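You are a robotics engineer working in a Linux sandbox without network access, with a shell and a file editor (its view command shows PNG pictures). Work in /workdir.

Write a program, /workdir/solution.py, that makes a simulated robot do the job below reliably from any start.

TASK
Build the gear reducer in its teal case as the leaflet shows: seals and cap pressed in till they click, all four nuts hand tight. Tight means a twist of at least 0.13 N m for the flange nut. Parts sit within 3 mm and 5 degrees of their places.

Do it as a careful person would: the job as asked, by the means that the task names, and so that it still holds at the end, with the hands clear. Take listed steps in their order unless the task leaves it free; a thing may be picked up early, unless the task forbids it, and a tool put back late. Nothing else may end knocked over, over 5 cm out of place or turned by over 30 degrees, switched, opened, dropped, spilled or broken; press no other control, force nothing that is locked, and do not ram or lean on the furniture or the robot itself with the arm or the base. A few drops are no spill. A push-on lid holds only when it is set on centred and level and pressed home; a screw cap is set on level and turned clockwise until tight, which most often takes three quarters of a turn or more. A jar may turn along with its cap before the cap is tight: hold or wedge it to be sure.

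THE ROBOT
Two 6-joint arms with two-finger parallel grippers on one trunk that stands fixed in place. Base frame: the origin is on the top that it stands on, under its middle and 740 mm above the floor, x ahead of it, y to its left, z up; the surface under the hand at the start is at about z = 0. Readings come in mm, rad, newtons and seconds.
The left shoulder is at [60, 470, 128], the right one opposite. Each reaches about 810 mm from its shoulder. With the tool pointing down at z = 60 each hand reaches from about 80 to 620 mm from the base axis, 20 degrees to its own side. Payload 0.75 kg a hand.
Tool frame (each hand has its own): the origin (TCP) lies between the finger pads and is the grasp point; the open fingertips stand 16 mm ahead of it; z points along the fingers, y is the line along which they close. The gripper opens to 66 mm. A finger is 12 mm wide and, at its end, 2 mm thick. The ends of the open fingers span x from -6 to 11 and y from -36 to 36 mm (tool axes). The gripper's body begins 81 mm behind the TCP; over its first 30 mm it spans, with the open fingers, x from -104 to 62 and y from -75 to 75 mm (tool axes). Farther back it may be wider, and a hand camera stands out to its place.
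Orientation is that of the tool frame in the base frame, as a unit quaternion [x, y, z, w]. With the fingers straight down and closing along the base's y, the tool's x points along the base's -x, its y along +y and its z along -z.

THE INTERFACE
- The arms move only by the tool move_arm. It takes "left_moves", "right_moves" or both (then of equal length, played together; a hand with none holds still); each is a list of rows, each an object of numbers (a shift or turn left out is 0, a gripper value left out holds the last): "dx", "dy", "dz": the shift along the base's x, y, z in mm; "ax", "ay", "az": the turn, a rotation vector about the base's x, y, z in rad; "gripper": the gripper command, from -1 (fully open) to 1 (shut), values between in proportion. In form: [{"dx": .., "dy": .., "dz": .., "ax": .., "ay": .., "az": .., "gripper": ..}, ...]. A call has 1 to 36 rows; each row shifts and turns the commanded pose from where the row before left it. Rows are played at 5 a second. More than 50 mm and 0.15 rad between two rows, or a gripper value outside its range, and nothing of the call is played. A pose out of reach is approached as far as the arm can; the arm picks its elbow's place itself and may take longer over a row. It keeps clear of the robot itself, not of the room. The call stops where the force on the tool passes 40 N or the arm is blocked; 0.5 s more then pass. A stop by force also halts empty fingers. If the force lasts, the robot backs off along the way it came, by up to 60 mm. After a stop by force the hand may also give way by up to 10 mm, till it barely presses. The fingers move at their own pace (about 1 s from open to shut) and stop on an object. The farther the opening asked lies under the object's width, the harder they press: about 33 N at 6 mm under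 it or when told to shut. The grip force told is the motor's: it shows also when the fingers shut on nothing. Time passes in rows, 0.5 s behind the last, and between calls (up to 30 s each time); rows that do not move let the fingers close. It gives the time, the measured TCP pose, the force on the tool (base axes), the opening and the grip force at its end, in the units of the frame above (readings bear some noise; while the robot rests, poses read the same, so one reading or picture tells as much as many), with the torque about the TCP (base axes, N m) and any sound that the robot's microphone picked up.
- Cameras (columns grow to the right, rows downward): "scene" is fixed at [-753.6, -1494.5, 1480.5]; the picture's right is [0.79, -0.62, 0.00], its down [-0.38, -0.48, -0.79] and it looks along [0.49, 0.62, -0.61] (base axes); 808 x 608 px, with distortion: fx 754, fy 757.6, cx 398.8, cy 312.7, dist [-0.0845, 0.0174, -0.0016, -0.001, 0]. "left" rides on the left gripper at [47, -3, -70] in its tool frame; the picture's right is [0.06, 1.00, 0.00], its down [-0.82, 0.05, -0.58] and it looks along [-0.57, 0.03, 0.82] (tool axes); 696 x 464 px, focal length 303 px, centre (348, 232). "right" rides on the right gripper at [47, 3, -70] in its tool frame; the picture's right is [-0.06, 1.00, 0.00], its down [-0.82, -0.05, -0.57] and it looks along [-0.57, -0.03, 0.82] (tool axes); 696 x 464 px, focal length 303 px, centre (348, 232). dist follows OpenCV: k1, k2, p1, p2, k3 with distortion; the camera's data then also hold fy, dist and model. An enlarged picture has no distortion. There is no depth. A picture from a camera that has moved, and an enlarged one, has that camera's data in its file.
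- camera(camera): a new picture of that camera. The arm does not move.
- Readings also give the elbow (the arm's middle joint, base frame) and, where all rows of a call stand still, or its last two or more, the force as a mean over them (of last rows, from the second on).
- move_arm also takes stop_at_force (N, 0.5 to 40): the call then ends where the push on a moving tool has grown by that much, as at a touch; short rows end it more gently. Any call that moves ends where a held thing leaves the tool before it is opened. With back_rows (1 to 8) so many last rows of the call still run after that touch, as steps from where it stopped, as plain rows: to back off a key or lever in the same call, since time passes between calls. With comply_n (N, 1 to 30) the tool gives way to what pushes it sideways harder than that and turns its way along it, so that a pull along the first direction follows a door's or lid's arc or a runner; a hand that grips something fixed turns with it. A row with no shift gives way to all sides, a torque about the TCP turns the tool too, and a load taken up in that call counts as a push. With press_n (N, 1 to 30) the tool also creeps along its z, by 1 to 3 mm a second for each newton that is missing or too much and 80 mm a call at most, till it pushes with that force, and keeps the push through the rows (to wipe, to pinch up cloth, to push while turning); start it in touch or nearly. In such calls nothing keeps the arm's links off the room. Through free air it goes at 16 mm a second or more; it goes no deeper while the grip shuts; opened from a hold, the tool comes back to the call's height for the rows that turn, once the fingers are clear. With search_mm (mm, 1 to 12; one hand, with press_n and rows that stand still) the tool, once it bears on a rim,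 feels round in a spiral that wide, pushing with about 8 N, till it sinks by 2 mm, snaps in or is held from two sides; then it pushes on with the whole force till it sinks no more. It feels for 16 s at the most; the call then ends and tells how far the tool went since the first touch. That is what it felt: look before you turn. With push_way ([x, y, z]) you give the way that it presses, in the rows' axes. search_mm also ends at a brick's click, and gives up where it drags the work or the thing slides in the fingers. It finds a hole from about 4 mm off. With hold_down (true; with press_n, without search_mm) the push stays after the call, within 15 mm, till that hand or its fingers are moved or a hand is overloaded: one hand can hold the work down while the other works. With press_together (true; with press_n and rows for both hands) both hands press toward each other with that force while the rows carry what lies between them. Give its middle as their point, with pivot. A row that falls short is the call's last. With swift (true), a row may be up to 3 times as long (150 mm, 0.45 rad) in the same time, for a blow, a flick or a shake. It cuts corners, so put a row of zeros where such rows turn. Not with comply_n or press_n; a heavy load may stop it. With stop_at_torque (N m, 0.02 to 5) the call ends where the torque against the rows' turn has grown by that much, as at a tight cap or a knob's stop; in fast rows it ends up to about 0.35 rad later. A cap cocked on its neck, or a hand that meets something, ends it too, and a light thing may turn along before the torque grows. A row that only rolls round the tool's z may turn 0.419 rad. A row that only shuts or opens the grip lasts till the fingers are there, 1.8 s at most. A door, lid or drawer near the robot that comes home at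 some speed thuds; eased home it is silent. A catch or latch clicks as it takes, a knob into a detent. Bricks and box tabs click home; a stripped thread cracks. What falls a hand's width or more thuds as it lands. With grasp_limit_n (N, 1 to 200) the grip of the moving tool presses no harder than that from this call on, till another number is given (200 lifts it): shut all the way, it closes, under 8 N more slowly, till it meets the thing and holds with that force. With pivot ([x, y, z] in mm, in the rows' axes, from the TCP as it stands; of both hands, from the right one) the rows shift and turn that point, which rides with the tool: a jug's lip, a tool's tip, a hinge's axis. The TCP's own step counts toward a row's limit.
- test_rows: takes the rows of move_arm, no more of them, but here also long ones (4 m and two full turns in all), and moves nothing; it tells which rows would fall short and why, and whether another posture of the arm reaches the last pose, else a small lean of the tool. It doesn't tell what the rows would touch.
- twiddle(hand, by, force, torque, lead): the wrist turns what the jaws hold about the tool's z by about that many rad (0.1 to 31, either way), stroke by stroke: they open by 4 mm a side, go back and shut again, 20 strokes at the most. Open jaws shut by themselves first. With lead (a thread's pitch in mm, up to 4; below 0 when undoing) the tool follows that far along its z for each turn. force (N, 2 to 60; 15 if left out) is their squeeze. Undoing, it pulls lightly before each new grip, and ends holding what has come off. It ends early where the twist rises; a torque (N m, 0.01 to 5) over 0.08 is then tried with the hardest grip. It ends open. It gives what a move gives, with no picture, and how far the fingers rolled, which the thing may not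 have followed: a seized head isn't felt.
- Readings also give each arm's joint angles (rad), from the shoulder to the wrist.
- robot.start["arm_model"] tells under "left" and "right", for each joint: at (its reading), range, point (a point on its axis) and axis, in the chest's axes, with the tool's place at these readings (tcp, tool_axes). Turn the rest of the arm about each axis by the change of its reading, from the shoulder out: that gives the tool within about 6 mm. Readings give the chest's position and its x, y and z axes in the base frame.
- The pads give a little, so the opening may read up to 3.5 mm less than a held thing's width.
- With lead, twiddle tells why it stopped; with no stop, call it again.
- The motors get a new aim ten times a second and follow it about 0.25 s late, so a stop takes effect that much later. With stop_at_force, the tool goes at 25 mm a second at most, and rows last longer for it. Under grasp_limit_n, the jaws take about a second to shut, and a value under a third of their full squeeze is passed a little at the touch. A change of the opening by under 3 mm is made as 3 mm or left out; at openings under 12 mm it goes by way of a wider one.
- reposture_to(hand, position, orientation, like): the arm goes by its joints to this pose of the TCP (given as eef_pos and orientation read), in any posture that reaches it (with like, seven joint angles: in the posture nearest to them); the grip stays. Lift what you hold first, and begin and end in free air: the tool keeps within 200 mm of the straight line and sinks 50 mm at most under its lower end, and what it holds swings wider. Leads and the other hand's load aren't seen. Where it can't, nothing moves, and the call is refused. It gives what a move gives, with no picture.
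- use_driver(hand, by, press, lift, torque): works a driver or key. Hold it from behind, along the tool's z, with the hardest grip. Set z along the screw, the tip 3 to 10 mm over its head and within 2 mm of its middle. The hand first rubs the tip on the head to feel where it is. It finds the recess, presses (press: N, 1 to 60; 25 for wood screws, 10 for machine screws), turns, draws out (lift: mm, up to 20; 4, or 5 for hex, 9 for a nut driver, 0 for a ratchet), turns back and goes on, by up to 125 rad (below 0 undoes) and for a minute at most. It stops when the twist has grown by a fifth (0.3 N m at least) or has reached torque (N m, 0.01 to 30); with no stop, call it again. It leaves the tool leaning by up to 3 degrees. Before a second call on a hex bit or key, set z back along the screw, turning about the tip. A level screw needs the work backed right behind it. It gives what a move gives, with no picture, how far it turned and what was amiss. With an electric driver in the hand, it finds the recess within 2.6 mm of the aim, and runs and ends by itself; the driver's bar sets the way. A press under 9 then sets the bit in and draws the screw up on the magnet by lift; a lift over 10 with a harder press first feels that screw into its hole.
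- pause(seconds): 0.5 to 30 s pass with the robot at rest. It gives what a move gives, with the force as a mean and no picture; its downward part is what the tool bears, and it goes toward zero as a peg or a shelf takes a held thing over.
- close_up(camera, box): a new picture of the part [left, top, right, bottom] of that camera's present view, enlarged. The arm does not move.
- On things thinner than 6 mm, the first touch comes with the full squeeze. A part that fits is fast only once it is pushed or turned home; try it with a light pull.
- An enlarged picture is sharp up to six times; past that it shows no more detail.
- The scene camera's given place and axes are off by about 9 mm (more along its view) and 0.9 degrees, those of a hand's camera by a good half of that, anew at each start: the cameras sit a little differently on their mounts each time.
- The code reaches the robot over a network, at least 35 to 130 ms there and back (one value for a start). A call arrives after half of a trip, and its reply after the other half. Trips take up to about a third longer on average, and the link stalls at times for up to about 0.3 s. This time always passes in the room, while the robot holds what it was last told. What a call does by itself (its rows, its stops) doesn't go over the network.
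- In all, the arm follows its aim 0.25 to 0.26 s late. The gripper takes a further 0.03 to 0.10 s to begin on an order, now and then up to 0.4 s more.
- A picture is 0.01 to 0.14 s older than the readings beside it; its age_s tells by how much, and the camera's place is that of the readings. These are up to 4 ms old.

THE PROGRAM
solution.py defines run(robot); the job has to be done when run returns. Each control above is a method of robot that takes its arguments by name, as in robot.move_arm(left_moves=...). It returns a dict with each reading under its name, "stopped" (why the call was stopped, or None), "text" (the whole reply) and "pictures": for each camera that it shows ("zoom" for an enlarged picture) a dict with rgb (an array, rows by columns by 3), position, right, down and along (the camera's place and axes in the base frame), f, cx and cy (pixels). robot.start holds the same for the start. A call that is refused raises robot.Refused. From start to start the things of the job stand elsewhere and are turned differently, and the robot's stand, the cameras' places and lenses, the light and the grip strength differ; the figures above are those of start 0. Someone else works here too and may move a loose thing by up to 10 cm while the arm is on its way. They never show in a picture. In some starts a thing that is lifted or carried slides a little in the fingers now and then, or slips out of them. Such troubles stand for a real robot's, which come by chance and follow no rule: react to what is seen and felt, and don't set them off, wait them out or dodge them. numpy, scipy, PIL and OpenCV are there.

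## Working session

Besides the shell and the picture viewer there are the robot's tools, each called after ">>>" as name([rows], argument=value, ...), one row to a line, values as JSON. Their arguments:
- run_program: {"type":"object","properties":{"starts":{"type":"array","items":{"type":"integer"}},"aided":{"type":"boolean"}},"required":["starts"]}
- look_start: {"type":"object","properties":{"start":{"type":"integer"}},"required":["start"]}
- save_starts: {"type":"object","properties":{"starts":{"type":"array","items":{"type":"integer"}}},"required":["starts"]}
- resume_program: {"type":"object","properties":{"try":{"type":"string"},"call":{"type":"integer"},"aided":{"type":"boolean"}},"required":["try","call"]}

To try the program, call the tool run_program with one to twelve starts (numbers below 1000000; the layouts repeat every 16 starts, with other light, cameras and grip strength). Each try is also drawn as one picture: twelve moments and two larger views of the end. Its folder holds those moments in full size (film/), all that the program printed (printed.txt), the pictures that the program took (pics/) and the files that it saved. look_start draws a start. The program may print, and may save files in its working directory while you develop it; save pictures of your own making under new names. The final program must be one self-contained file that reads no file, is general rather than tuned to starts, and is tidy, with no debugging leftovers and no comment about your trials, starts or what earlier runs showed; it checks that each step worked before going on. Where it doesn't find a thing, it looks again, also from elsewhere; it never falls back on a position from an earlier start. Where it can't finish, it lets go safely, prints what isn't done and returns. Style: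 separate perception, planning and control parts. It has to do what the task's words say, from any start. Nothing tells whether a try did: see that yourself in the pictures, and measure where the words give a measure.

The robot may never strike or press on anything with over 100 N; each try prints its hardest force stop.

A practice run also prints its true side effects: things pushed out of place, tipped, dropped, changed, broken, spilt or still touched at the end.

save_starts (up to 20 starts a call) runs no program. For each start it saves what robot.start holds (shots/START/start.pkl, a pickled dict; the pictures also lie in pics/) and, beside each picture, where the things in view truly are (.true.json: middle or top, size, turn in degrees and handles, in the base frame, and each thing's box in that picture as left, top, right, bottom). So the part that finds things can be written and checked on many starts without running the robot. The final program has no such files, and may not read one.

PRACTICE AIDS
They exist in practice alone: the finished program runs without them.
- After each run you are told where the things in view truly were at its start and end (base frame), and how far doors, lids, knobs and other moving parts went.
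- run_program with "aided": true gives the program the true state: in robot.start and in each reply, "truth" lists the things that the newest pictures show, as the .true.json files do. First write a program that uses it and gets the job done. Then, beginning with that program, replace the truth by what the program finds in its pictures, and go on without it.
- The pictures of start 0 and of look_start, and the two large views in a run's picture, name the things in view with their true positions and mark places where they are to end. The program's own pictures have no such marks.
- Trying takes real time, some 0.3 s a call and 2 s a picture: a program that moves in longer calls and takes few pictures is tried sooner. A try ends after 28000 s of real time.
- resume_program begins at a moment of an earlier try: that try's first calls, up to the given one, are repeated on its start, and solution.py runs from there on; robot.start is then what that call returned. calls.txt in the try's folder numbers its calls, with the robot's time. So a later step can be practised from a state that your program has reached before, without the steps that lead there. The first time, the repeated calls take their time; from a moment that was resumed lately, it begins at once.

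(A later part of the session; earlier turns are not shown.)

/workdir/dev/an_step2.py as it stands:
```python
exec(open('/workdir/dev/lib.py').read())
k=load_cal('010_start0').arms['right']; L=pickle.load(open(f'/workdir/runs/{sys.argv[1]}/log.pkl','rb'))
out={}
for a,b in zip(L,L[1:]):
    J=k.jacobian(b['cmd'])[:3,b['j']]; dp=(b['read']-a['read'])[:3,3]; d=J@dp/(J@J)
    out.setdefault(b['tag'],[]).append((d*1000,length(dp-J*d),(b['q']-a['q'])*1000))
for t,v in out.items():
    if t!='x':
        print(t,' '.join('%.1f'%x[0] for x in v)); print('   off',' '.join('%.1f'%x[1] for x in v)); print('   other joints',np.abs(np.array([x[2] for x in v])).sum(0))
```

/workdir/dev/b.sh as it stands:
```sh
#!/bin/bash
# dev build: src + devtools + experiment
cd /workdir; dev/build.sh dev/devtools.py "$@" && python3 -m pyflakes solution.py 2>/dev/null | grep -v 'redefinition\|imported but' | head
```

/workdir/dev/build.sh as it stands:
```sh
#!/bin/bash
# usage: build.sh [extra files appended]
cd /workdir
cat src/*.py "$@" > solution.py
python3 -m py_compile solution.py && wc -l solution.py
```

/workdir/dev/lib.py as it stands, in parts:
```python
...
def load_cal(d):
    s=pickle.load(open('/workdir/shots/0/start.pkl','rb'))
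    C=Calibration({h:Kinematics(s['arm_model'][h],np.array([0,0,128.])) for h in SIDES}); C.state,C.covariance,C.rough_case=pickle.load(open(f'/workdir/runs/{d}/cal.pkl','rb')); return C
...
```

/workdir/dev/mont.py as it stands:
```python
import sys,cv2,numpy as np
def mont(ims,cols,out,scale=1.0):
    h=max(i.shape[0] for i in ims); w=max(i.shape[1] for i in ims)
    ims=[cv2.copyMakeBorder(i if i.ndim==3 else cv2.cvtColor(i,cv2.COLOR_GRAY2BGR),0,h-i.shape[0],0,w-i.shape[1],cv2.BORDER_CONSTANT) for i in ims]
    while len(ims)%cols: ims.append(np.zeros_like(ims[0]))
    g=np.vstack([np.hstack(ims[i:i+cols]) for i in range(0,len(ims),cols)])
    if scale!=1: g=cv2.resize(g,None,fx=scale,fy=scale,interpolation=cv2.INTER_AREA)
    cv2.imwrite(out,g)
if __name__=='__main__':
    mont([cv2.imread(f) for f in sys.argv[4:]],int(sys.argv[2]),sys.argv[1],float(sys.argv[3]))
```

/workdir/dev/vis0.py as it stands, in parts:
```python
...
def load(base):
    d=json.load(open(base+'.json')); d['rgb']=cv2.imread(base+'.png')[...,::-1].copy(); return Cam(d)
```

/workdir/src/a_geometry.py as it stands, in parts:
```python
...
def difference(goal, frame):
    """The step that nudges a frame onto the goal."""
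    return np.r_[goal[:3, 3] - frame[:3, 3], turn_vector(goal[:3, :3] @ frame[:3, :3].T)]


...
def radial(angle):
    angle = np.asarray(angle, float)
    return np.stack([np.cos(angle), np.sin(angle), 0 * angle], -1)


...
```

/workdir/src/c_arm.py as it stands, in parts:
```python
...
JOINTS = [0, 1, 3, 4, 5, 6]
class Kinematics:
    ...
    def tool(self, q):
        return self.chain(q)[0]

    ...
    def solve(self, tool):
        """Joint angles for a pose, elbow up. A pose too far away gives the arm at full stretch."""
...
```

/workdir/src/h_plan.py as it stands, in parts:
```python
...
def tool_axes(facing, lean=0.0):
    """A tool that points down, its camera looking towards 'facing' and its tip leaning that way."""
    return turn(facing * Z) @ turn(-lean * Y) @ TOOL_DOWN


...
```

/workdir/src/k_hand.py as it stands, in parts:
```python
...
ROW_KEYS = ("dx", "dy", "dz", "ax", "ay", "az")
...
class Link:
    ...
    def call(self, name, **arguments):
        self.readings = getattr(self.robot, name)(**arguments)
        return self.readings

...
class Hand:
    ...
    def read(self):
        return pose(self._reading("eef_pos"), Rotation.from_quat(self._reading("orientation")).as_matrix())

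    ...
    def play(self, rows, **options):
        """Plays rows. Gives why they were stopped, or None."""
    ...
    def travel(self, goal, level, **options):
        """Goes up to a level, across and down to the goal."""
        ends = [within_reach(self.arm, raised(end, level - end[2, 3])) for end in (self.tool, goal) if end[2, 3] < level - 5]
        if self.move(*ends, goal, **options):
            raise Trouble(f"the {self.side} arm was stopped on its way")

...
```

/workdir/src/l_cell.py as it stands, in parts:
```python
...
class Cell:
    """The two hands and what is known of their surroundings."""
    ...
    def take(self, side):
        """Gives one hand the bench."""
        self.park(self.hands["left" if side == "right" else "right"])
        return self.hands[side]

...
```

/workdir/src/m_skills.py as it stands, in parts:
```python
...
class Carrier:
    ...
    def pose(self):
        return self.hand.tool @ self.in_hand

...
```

```bash
cd /workdir; python3 dev/an_step2.py 015_start1
```

```text
elbow0 4.1 2.1 1.0 8.5 0.8 1.6 0.2 0.6 0.7 8.3 2.0 0.3 0.6 0.8 1.5 0.7 1.2 4.2 5.2 4.4 3.4 0.9 2.0 0.4
   off 0.8 0.4 0.0 0.6 0.1 0.9 0.1 0.1 0.1 0.4 0.7 0.1 0.1 0.3 0.3 0.2 0.1 0.4 0.4 0.3 0.8 0.1 1.3 0.0
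   other joints [ 0.  1. 52. 18. 38.  4.]
elbow1 1.7 10.9 3.3 0.4 5.1 0.4 3.4 6.0 0.5 0.0 0.6 0.4 0.0 1.3 0.5 2.9 4.3 3.7 6.9 0.4 0.4 2.2 0.4 3.6
   off 0.0 0.2 0.4 0.0 0.2 0.1 0.2 0.2 0.3 0.0 0.1 0.7 0.0 0.9 0.1 0.2 0.5 0.5 0.4 0.0 0.0 0.2 0.0 2.2
   other joints [ 1.  0. 62. 18. 31. 15.]
pitch -0.8 -4.4 -1.1 -0.5 0.6 0.0 0.0 2.1 1.4 5.5 2.5 0.1 0.5 0.5 2.6 -0.1 0.8 0.0 1.0 0.6
   off 0.3 1.4 0.2 0.1 0.1 0.0 0.1 0.0 0.1 0.9 0.3 0.1 0.1 0.2 0.7 0.1 0.2 0.1 0.1 0.1
   other joints [ 0.  4. 12.  6. 15.  2.]
pitch- 0.5 0.8 0.0 0.5 3.3 -0.7 -0.5 -1.0 -0.6 -0.5
   off 0.1 0.3 0.0 0.1 0.2 0.2 0.1 0.1 0.1 0.3
   other joints [0. 6. 5. 0. 6. 0.]
waist -0.1 -0.1 -0.1 0.0 0.2 0.4 2.6 0.2 0.2 2.2 0.1 0.6 0.2 0.6 0.6 3.0 1.7 0.1 2.0 0.4
   off 0.3 0.1 0.5 0.1 0.1 0.1 0.2 0.0 0.0 0.2 0.1 0.1 0.0 0.7 0.0 0.5 0.2 0.1 0.2 0.0
   other joints [14.  0.  6.  0. 11.  6.]
waist- 0.2 0.4 0.2 -0.1 0.0 -0.3 -0.1 -1.1 -0.2 -2.2
   off 0.0 0.0 0.4 0.1 0.1 0.1 0.1 0.2 0.1 0.1
   other joints [7. 0. 4. 0. 4. 3.]
shoulder -0.6 -0.4 -0.6 -1.0 -0.1 -0.0 0.2 -0.0 -0.2 -0.2 0.6 0.2 1.6 1.8 7.0 0.8 3.8 2.6 7.2 0.2
   off 0.3 1.0 0.2 0.2 1.0 0.1 0.3 0.6 0.1 0.0 0.8 0.1 0.5 0.3 0.5 0.1 0.6 0.5 0.8 0.1
   other joints [ 4. 25. 11. 20. 40.  3.]
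shoulder- 0.2 0.2 0.2 0.0 -0.0 -0.2 -0.2 -0.4 -2.2 -0.4 -0.6 -0.6 -0.4 -4.2 -0.6 -0.8 -0.8 -1.0 -2.2 -8.4
   off 0.1 0.0 0.4 0.1 0.2 0.4 0.1 0.1 0.4 0.7 0.2 0.1 0.5 0.9 0.0 0.2 0.1 0.2 0.4 0.5
   other joints [ 0. 18. 16.  6. 33.  4.]
```

```bash
cd /workdir; cat > dev/exp_step.py <<'E'

def run(robot):
    cell=Cell(robot); h=cell.take('right'); log=[]
    az=0.0; G=pose(h.arm.shoulder*(1,1,0)+400*radial(az)+160*Z,tool_axes(az,0.05)); h.travel(G,170); cell.link.call('pause',seconds=2)
    def rec(tag):
        r=cell.link.readings; log.append(dict(tag=tag,read=h.read,q=np.array(r['right_joint angles'])[JOINTS],F=r['right_wrist_force'],M=r['right_torque'],t=r['clock']))
    q=h.arm.solve(h.read); aim=h.arm.tool(q)
    def to(qq,n=2):
        nonlocal aim
        new=h.arm.tool(qq); d=difference(new,aim); aim=new; return [dict(zip(ROW_KEYS,map(float,d/n)))]*n
    def centre():
        h.play(sum([to(q+(-.72)**k*np.array([12,40,25,20,20,12])/1000) for k in range(9)],[])+to(q)); rec('x'); cell.link.call('pause',seconds=2); rec('x')
    for tag,f in (('pause',None),('zero',lambda k:[{'dz':0.}]),('zero8',lambda k:[{'dz':0.}]*8),('tiny',lambda k:[{'dy':.01*(-1)**k}]),('small',lambda k:[{'dy':.5*(-1)**k}]),('small+rest',lambda k:[{'dy':.5*(-1)**k}]+[{'dz':0.}]*3),('tiny8',lambda k:[{'dy':.01*(-1)**k}]*8)):
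        centre()
        for k in range(12):
            h.play(f(k)) if f else cell.link.call('pause',seconds=.6); rec(tag)
    pickle.dump(log,open('log.pkl','wb'))
E
dev/b.sh dev/exp_step.py; cat > dev/an_step3.py <<'E'
exec(open('/workdir/dev/lib.py').read())
k=load_cal('010_start0').arms['right']; L=pickle.load(open(f'/workdir/runs/{sys.argv[1]}/log.pkl','rb'))
out={}
for a,b in zip(L,L[1:]): out.setdefault(b['tag'],[]).append(np.r_[(b['read']-a['read'])[:3,3],(b['q']-a['q'])*1000,np.array(b['F'])-a['F'],(np.array(b['M'])-a['M'])*100])
for t,v in out.items():
    v=np.array(v); print('%-10s'%t,np.sqrt((v**2).mean(0)))
print([b['read'][:3,3] for a,b in zip(L,L[1:]) if a['tag']==b['tag']=='x'])
for t in ('tiny','small'): print(np.array(out[t]))
E
```

```text
1619 solution.py
```

>>> run_program(starts=[1], aided=true)

```text
start 1: the program ran to its end; ended at 166 s after 101 calls; force stops 0; side effects: none; picture: runs/016_start1/film.png
truly, at the start (base frame, mm): small ball bearing middle [218.0, -321.0, 6.0], turned -48.0 degrees; small ball bearing middle [91.0, -186.0, 6.0], turned 10.0 degrees; large ball bearing middle [189.0, -414.0, 6.0], turned -106.0 degrees; small ball bearing middle [231.0, 17.0, 6.0], turned -39.0 degrees; small ball bearing middle [77.0, -124.0, 6.0], turned -49.0 degrees; large ball bearing middle [297.0, -187.0, 6.0], turned 86.0 degrees; input pinion shaft middle [577.0, -307.0, 52.0], turned 108.0 degrees; layshaft gear middle [415.0, -478.0, 34.0], turned 163.0 degrees; bronze output wheel middle [181.0, 151.0, 13.0], turned -154.0 degrees; spacer sleeve middle [231.0, -53.0, 8.0], turned -171.0 degrees; green gasket middle [305.0, 344.0, 11.0], turned -90.0 degrees; gear case cover middle [475.0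, 251.0, 12.0], turned -90.0 degrees; small oil seal middle [299.0, -252.0, 4.0], turned -109.0 degrees; blind cap middle [393.0, -191.0, 4.0], turned 27.0 degrees; large oil seal middle [417.0, -311.0, 4.0], turned 18.0 degrees; flange nut middle [107.0, 3.0, 6.0], turned 139.0 degrees
truly, at the end (base frame, mm): small ball bearing middle [218.0, -321.0, 6.0], turned -48.0 degrees; small ball bearing middle [91.0, -186.0, 6.0], turned 10.0 degrees; large ball bearing middle [189.0, -414.0, 6.0], turned -106.0 degrees; small ball bearing middle [231.0, 17.0, 6.0], turned -39.0 degrees; small ball bearing middle [77.0, -124.0, 6.0], turned -49.0 degrees; large ball bearing middle [297.0, -187.0, 6.0], turned 86.0 degrees; hollow output shaft middle [264.0, -429.0, 44.0], turned 69.0 degrees; input pinion shaft middle [577.0, -307.0, 52.0], turned 108.0 degrees; layshaft gear middle [415.0, -478.0, 34.0], turned 163.0 degrees; bronze output wheel middle [181.0, 151.0, 13.0], turned -154.0 degrees; spacer sleeve middle [231.0, -53.0, 8.0], turned -171.0 degrees; green gasket middle [305.0, 344.0, 11.0], turned -90.0 degrees; gear case cover middle [475.0, 251.0, 12.0], turned -90.0 degrees; small oil seal middle [299.0, -252.0, 4.0], turned -109.0 degrees; blind cap middle [393.0, -191.0, 4.0], turned 27.0 degrees; large oil seal middle [417.0, -311.0, 4.0], turned 18.0 degrees
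```

```bash
cd /workdir; python3 dev/an_step3.py 016_start1
```

```text
x          [0.84 0.41 0.85 0.73 2.54 2.95 1.14 1.73 1.82 0.42 0.89 0.85 3.96 3.63 2.11]
pause      [0.06 0.03 0.13 0.   0.58 0.   0.   0.   0.   0.59 0.74 0.59 3.35 3.18 3.08]
zero       [0.   0.03 0.05 0.   0.58 0.   0.29 0.   0.   0.69 0.86 0.59 1.66 3.04 2.83]
zero8      [0.06 0.07 0.1  0.   0.82 0.   0.29 0.   0.   0.85 0.48 0.46 3.19 1.41 2.35]
tiny       [0.1  0.03 0.09 0.   0.58 0.58 0.   0.   0.   0.56 0.43 0.68 2.48 3.72 2.68]
small      [0.05 0.06 0.07 1.   0.58 0.41 0.58 0.   0.58 1.11 0.97 0.91 1.89 3.77 2.24]
small+rest [0.1  0.09 0.15 0.   0.58 0.87 0.   0.29 0.82 0.98 0.93 0.67 1.87 4.71 3.72]
tiny8      [0.13 0.12 0.12 0.29 0.58 0.82 0.58 0.65 0.   0.71 0.56 0.53 2.61 1.85 1.91]
[array([ 457.2, -472.1,  149.2]), array([ 457.3, -471.9,  149. ]), array([ 456.9, -471.5,  147.5]), array([ 458.4, -471.1,  147.7]), array([ 458.1, -471.6,  148.8]), array([ 456.6, -470.5,  149. ]), array([ 456.3, -470.5,  148.8])]
[[-0.1  0.   0.   0.   0.   2.   0.   0.   0.   0.5 -0.7  1.1 -2.   2.  -2. ]
 [ 0.   0.   0.   0.   0.   0.   0.   0.   0.  -1.2  0.6 -0.5  0.  -1.  -2. ]
 [-0.1  0.   0.   0.   0.   0.   0.   0.   0.   0.8  0.4 -0.4 -2.  -1.   6. ]
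 [ 0.   0.   0.   0.  -2.   0.   0.   0.   0.   0.3 -0.2 -0.5  4.   1.  -5. ]
 [ 0.   0.   0.   0.   0.   0.   0.   0.   0.  -0.1  0.3  0.8  0.  -2.   2. ]
 [ 0.   0.   0.   0.   0.   0.   0.   0.   0.  -0.9 -0.6 -0.6 -2.  -2.   1. ]
 [-0.1  0.   0.   0.   0.   0.   0.   0.   0.   0.4  0.   1.   0.   9.   0. ]
 [ 0.   0.   0.   0.   0.   0.   0.   0.   0.  -0.4  0.3 -0.4 -4.  -4.  -1. ]
 [ 0.   0.   0.   0.   0.   0.   0.   0.   0.   0.  -0.7 -0.8  5.  -2.   1. ]
 [ 0.   0.   0.   0.   0.   0.   0.   0.   0.   0.4  0.3  0.4 -2.   4.   0. ]
 [-0.3  0.1  0.3  0.   0.   0.   0.   0.   0.   0.1  0.  -0.7  0.  -5.   1. ]
 [ 0.   0.   0.   0.   0.   0.   0.   0.   0.  -0.3 -0.2  0.5  1.   3.  -3. ]]
[[ 0.   0.   0.   0.   0.   0.   0.   0.   0.  -2.2 -0.6 -0.7 -1.  -5.   1. ]
 [ 0.  -0.1  0.1  0.   0.   0.   0.   0.   0.  -0.5 -0.2 -0.3  1.  -1.  -2. ]
 [ 0.   0.1  0.1  0.   0.   0.   0.   0.   0.   1.1  0.7  0.8  2.  -3.   1. ]
 [ 0.1  0.   0.   0.   0.   0.   0.   0.   0.  -1.  -2.1 -1.3 -2.   4.   0. ]
 [ 0.   0.   0.1  0.   0.   0.   0.   0.   2.   1.4  1.5  1.9  1.   0.   2. ]
 [-0.1  0.1  0.   2.   0.   0.   0.   0.   0.  -0.3  0.2  0.4  1.   6.  -3. ]
 [ 0.   0.  -0.1 -2.   0.   0.   0.   0.   0.   0.3 -0.4 -0.1 -2.   5.   0. ]
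 [-0.1  0.1 -0.1  2.   0.   0.   0.   0.   0.   0.5 -0.3 -0.7  4.  -3.   4. ]
 [ 0.   0.   0.   0.   0.   1.   0.   0.   0.  -1.2  1.4 -0.2  1.  -4.  -4. ]
 [ 0.   0.   0.   0.   0.  -1.   0.   0.   0.   0.2 -0.6  0.5 -1.  -3.   1. ]
 [ 0.   0.   0.1  0.  -2.   0.   2.   0.   0.  -1.2 -0.7 -1.2  0.  -4.  -2. ]
 [ 0.   0.   0.   0.   0.   0.   0.   0.   0.   1.5  0.8  1.  -3.   3.  -2. ]]
```

```bash
cd /workdir; wc -l src/*.py dev/*.py
```

```text
   120 src/a_geometry.py
   112 src/b_edges.py
    60 src/c_arm.py
    68 src/d_shapes.py
   298 src/d_zparts.py
   172 src/e_vision.py
    83 src/f_calibration.py
   112 src/g_scene.py
   152 src/h_plan.py
   159 src/k_hand.py
    84 src/l_cell.py
   110 src/m_skills.py
    15 dev/an_play.py
    12 dev/an_play2.py
     6 dev/an_settle.py
     7 dev/an_step.py
     9 dev/an_step2.py
     8 dev/an_step3.py
    98 dev/casefit.py
    72 dev/devtools.py
    14 dev/err1.py
    28 dev/err2.py
    49 dev/err4.py
    27 dev/exp1.py
    27 dev/exp_parts.py
    25 dev/exp_play.py
    21 dev/exp_settle.py
    17 dev/exp_step.py
    30 dev/lib.py
    10 dev/mont.py
    25 dev/rect.py
    59 dev/refine.py
    23 dev/show.py
    10 dev/showlog.py
    26 dev/t_cal.py
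    38 dev/t_case.py
    39 dev/t_finger.py
    29 dev/t_plan.py
    14 dev/tri.py
    16 dev/vis0.py
    33 dev/xlib.py
  2317 total
```

```bash
cd /workdir; cat src/a_geometry.py src/b_edges.py src/c_arm.py
```

```text
"""Builds the gear reducer with two soft arms and their hand cameras.

The file has four parts: geometry (frames and the shapes of the parts), perception (pictures to
poses), planning (grasps, reach and routes) and control (motions, skills and the leaflet's steps).
Lengths are in mm and angles in rad. Poses are 4 x 4 matrices.
"""
from dataclasses import dataclass, field

import cv2
import numpy as np
from scipy.spatial.transform import Rotation

# ======================================================================================
# GEOMETRY: frames
# ======================================================================================

X, Y, Z = np.eye(3)
TOOL_DOWN = np.diag([-1.0, 1.0, -1.0])
rad = np.radians


def pose(position=(0, 0, 0), axes=np.eye(3)):
    matrix = np.eye(4)
    matrix[:3, :3], matrix[:3, 3] = axes, position
    return matrix


def turn(vector):
    return cv2.Rodrigues(np.asarray(vector, float))[0]


def turn_vector(axes):
    return Rotation.from_matrix(axes).as_rotvec()


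def inverse(frame):
    return pose(-frame[:3, :3].T @ frame[:3, 3], frame[:3, :3].T)


def carry(frame, points):
    """Points given in a frame, expressed in its parent."""
    return np.asarray(points, float) @ frame[:3, :3].T + frame[:3, 3]


def nudged(frame, step):
    """A frame shifted by step[:3] and turned about its own origin by step[3:] (parent's axes)."""
    return pose(frame[:3, 3] + step[:3], turn(step[3:]) @ frame[:3, :3])


def difference(goal, frame):
    """The step that nudges a frame onto the goal."""
    return np.r_[goal[:3, 3] - frame[:3, 3], turn_vector(goal[:3, :3] @ frame[:3, :3].T)]


def shifted(frame, shift):
    return pose(frame[:3, 3] + shift, frame[:3, :3])


def raised(frame, height):
    return shifted(frame, height * Z)


def spun(frame, angle):
    """A frame turned about its own z."""
    return frame @ pose(axes=turn(angle * Z))


def length(vector):
    return float(np.linalg.norm(vector))


def unit(vectors):
    vectors = np.asarray(vectors, float)
    return vectors / np.maximum(np.linalg.norm(vectors, axis=-1, keepdims=True), 1e-12)


def turn_between(a, b):
    """The shortest turn that takes direction a to direction b."""
    axis = np.cross(unit(a), unit(b))
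    return turn(unit(axis) * np.arctan2(length(axis), unit(a) @ unit(b)))


def lean_of(frame):
    """The angle between a frame's z and the vertical."""
    return float(np.arccos(np.clip(frame[2, 2], -1, 1)))


def heading(vector):
    return float(np.arctan2(vector[1], vector[0]))


def radial(angle):
    angle = np.asarray(angle, float)
    return np.stack([np.cos(angle), np.sin(angle), 0 * angle], -1)


def wrap(angle, period=2 * np.pi):
    return (angle + period / 2) % period - period / 2


def cross_matrix(v):
    return np.array([[0, -v[2], v[1]], [v[2], 0, -v[0]], [-v[1], v[0], 0]])


def spread(shift, tilt, lift=None, spin=None):
    """Covariance of a pose that is known to so many mm and degrees (sideways, upward; tilt, spin)."""
    lift, spin = shift if lift is None else lift, tilt if spin is None else spin
    return np.diag(np.r_[shift, shift, lift, rad([tilt, tilt, spin])] ** 2)


def moved_origin(arm):
    """Maps a step about one point to the same motion about a point that lies 'arm' away."""
    matrix = np.eye(6)
    matrix[:3, 3:] = -cross_matrix(arm)
    return matrix


class Trouble(Exception):
    """A step did not work as it should."""


# ======================================================================================
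# GEOMETRY: outlines
# ======================================================================================

# How the colour changes when an edge is crossed outward, as weights on log brightness,
# log red/green and log green/blue. ANY stands for a change of any kind.
BRIGHTER, DARKER = (1.0, 0, 0), (-1.0, 0, 0)
REDDER, LESS_RED = (0, 1.0, 0), (0, -1.0, 0)
WARMER, LESS_YELLOW = (0, 0.8, 1.2), (0, 0, -1.0)
LESS_GREEN = (0, 1.2, -0.7)
ANY = (0, 0, 0)


@dataclass
class Outline:
    """Edge points of a shape with the edge's direction, the way across it and the colour change."""
    points: np.ndarray
    along: np.ndarray
    across: np.ndarray
    cue: np.ndarray

    def __getitem__(self, keep):
        return Outline(self.points[keep], self.along[keep], self.across[keep], self.cue[keep])

    def __len__(self):
        return len(self.points)

    def placed(self, frame):
        axes = frame[:3, :3].T
        return Outline(carry(frame, self.points), self.along @ axes, self.across @ axes, self.cue)

    def cued(self, cue):
        return Outline(self.points, self.along, self.across, np.tile(cue, (len(self), 1)))

    def facing(self, eye, least=0.0):
        """The points whose outward side is turned to the eye."""
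        return self[(unit(eye - self.points) * self.across).sum(1) > least]

    def averted(self, eye, least=0.0):
        return self[(unit(eye - self.points) * self.across).sum(1) < -least]

    @staticmethod
    def join(pieces):
        return Outline(*(np.vstack([getattr(piece, name) for piece in pieces])
                         for name in ("points", "along", "across", "cue")))


def arc(radius, z, cue, count=40, centre=(0, 0), span=(0, 2 * np.pi)):
    outward = radial(span[0] + (np.arange(count) + 0.5) / count * (span[1] - span[0]))
    return Outline(np.r_[centre, z] + radius * outward, np.cross(Z, outward), outward, np.tile(cue, (count, 1)))


def segment(start, end, across, cue, count):
    start, end = np.asarray(start, float), np.asarray(end, float)
    points = start + ((np.arange(count) + 0.5) / count)[:, None] * (end - start)
    return Outline(points, *(np.tile(row, (count, 1)).astype(float) for row in (unit(end - start), across, cue)))


def flanks(radius, low, high, eye, cue, count, centre=(0, 0)):
    """The two lines that bound an upright cylinder as the eye sees it."""
    towards = eye[:2] - centre
    half = np.arccos(min(1.0, radius / length(towards)))
    lines = []
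    for outward in radial(heading(towards) + np.array([half, -half])):
        foot = np.r_[centre, 0] + radius * outward
        lines.append(segment(foot + low * Z, foot + high * Z, outward, cue, count))
    return Outline.join(lines)[np.full(2 * count, half > 0.3)]


@dataclass
class Oval:
    """The hull of two circles on the y axis."""
    y_large: float
    r_large: float
    y_small: float
    r_small: float

    @property
    def taper(self):
        return np.arcsin((self.r_large - self.r_small) / (self.y_small - self.y_large))

    def grown(self, by):
        return Oval(self.y_large, self.r_large + by, self.y_small, self.r_small + by)

    def distance(self, points):
        """Signed distance from the oval, seen from above."""
        x, y = abs(points[..., 0]), points[..., 1]
        nearest = np.clip(y - x * np.tan(self.taper), self.y_large, self.y_small)
        return np.hypot(x, y - nearest) - self.r_large + (nearest - self.y_large) * np.sin(self.taper)

    def outline(self, z, cue, count=24):
        taper = self.taper
        pieces = [arc(self.r_large, z, cue, 2 * count, (0, self.y_large), (np.pi - taper, 2 * np.pi + taper)),
                  arc(self.r_small, z, cue, 3 * count // 2, (0, self.y_small), (taper, np.pi - taper))]
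        for outward in radial([taper, np.pi - taper]):
            pieces.append(segment([0, self.y_large, z] + self.r_large * outward,
                                  [0, self.y_small, z] + self.r_small * outward, outward, cue, count))
        return Outline.join(pieces)


def from_block(across, along):
    """The signed distance from a prism, given those from its side and from its ends."""
    return np.hypot(np.maximum(across, 0), np.maximum(along, 0)) + np.minimum(np.maximum(across, along), 0)


SIGHT_STEPS = np.cumsum(1.5 * 1.07 ** np.arange(27))


def in_sight(points, eye, solid):
    """Whether the lines from points to the eye miss a solid, given as a test on points."""
    return ~solid(points[:, None] + SIGHT_STEPS[:, None] * unit(eye - points)[:, None]).any(1)

# ======================================================================================
# GEOMETRY: the arm
# ======================================================================================

JOINTS = [0, 1, 3, 4, 5, 6]


class Kinematics:
    """An arm's joints: waist, shoulder, elbow, forearm roll, wrist pitch and wrist roll."""

    def __init__(self, model, chest):
        points, angles = np.array(model["point"]) + chest, model["at"]
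        self.shoulder, elbow, wrist = points[1], points[3], points[5]
        upper = elbow - self.shoulder
        self.upper, self.fore, self.hand = length(upper), length(wrist - elbow), length(model["tcp"] + chest - wrist)
        self.crook = np.arctan2(upper @ radial(heading(wrist - self.shoulder)), upper[2]) - angles[1]
        self.low, self.high = np.array(model["range"])[JOINTS].T

    def chain(self, q):
        """The tool's pose, each joint's axis and a point on each axis."""
        waist = turn(q[0] * Z)
        forearm = waist @ turn((q[1] + q[2]) * Y)
        rolled = forearm @ turn(q[3] * Z)
        tool = rolled @ turn(q[4] * Y) @ turn(q[5] * Z)
        elbow = self.shoulder + self.upper * waist @ [np.sin(q[1] + self.crook), 0, np.cos(q[1] + self.crook)]
        wrist = elbow + self.fore * forearm[:, 2]
        axes = np.array([Z, waist[:, 1], waist[:, 1], forearm[:, 2], rolled[:, 1], tool[:, 2]])
        points = np.array([self.shoulder, self.shoulder, elbow, wrist, wrist, wrist])
        return pose(wrist + self.hand * tool[:, 2], tool), axes, points

    def tool(self, q):
        return self.chain(q)[0]

    def jacobian(self, q):
        tool, axes, points = self.chain(q)
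        return np.c_[np.cross(axes, tool[:3, 3] - points), axes].T

    def with_joints_held(self, q, held_at, held, point):
        """Joint angles that put a point of the tool where q puts it, while some joints stay behind."""
        slopes = np.diag([1, 1, 1, 25, 25, 25]) @ moved_origin(self.tool(q)[:3, :3] @ point) @ self.jacobian(q)
        step = np.where(held, held_at - q, 0)
        if not held.all():
            step[~held] = np.linalg.lstsq(slopes[:, ~held], -slopes @ step, rcond=None)[0]
        return q + step

    def stretch(self, tool):
        """How much of the arm's length a pose leaves unused."""
        return self.upper + self.fore - length(tool[:3, 3] - self.hand * tool[:3, 2] - self.shoulder)

    def solve(self, tool):
        """Joint angles for a pose, elbow up. A pose too far away gives the arm at full stretch."""
        way = tool[:3, 3] - self.hand * tool[:3, 2] - self.shoulder
        span = min(length(way), self.upper + self.fore - 0.01)
        slope = np.arctan2(np.hypot(way[0], way[1]), way[2])
        upper = slope - np.arccos((span ** 2 + self.upper ** 2 - self.fore ** 2) / (2 * span * self.upper))
        fore = slope + np.arccos((span ** 2 + self.fore ** 2 - self.upper ** 2) / (2 * span * self.fore))
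        rest = (turn(heading(way) * Z) @ turn(fore * Y)).T @ tool[:3, :3]
        return np.array([heading(way), upper - self.crook, fore - upper + self.crook, heading(rest[:, 2]),
                         np.arccos(np.clip(rest[2, 2], -1, 1)), np.arctan2(rest[2, 1], -rest[2, 0])])
```

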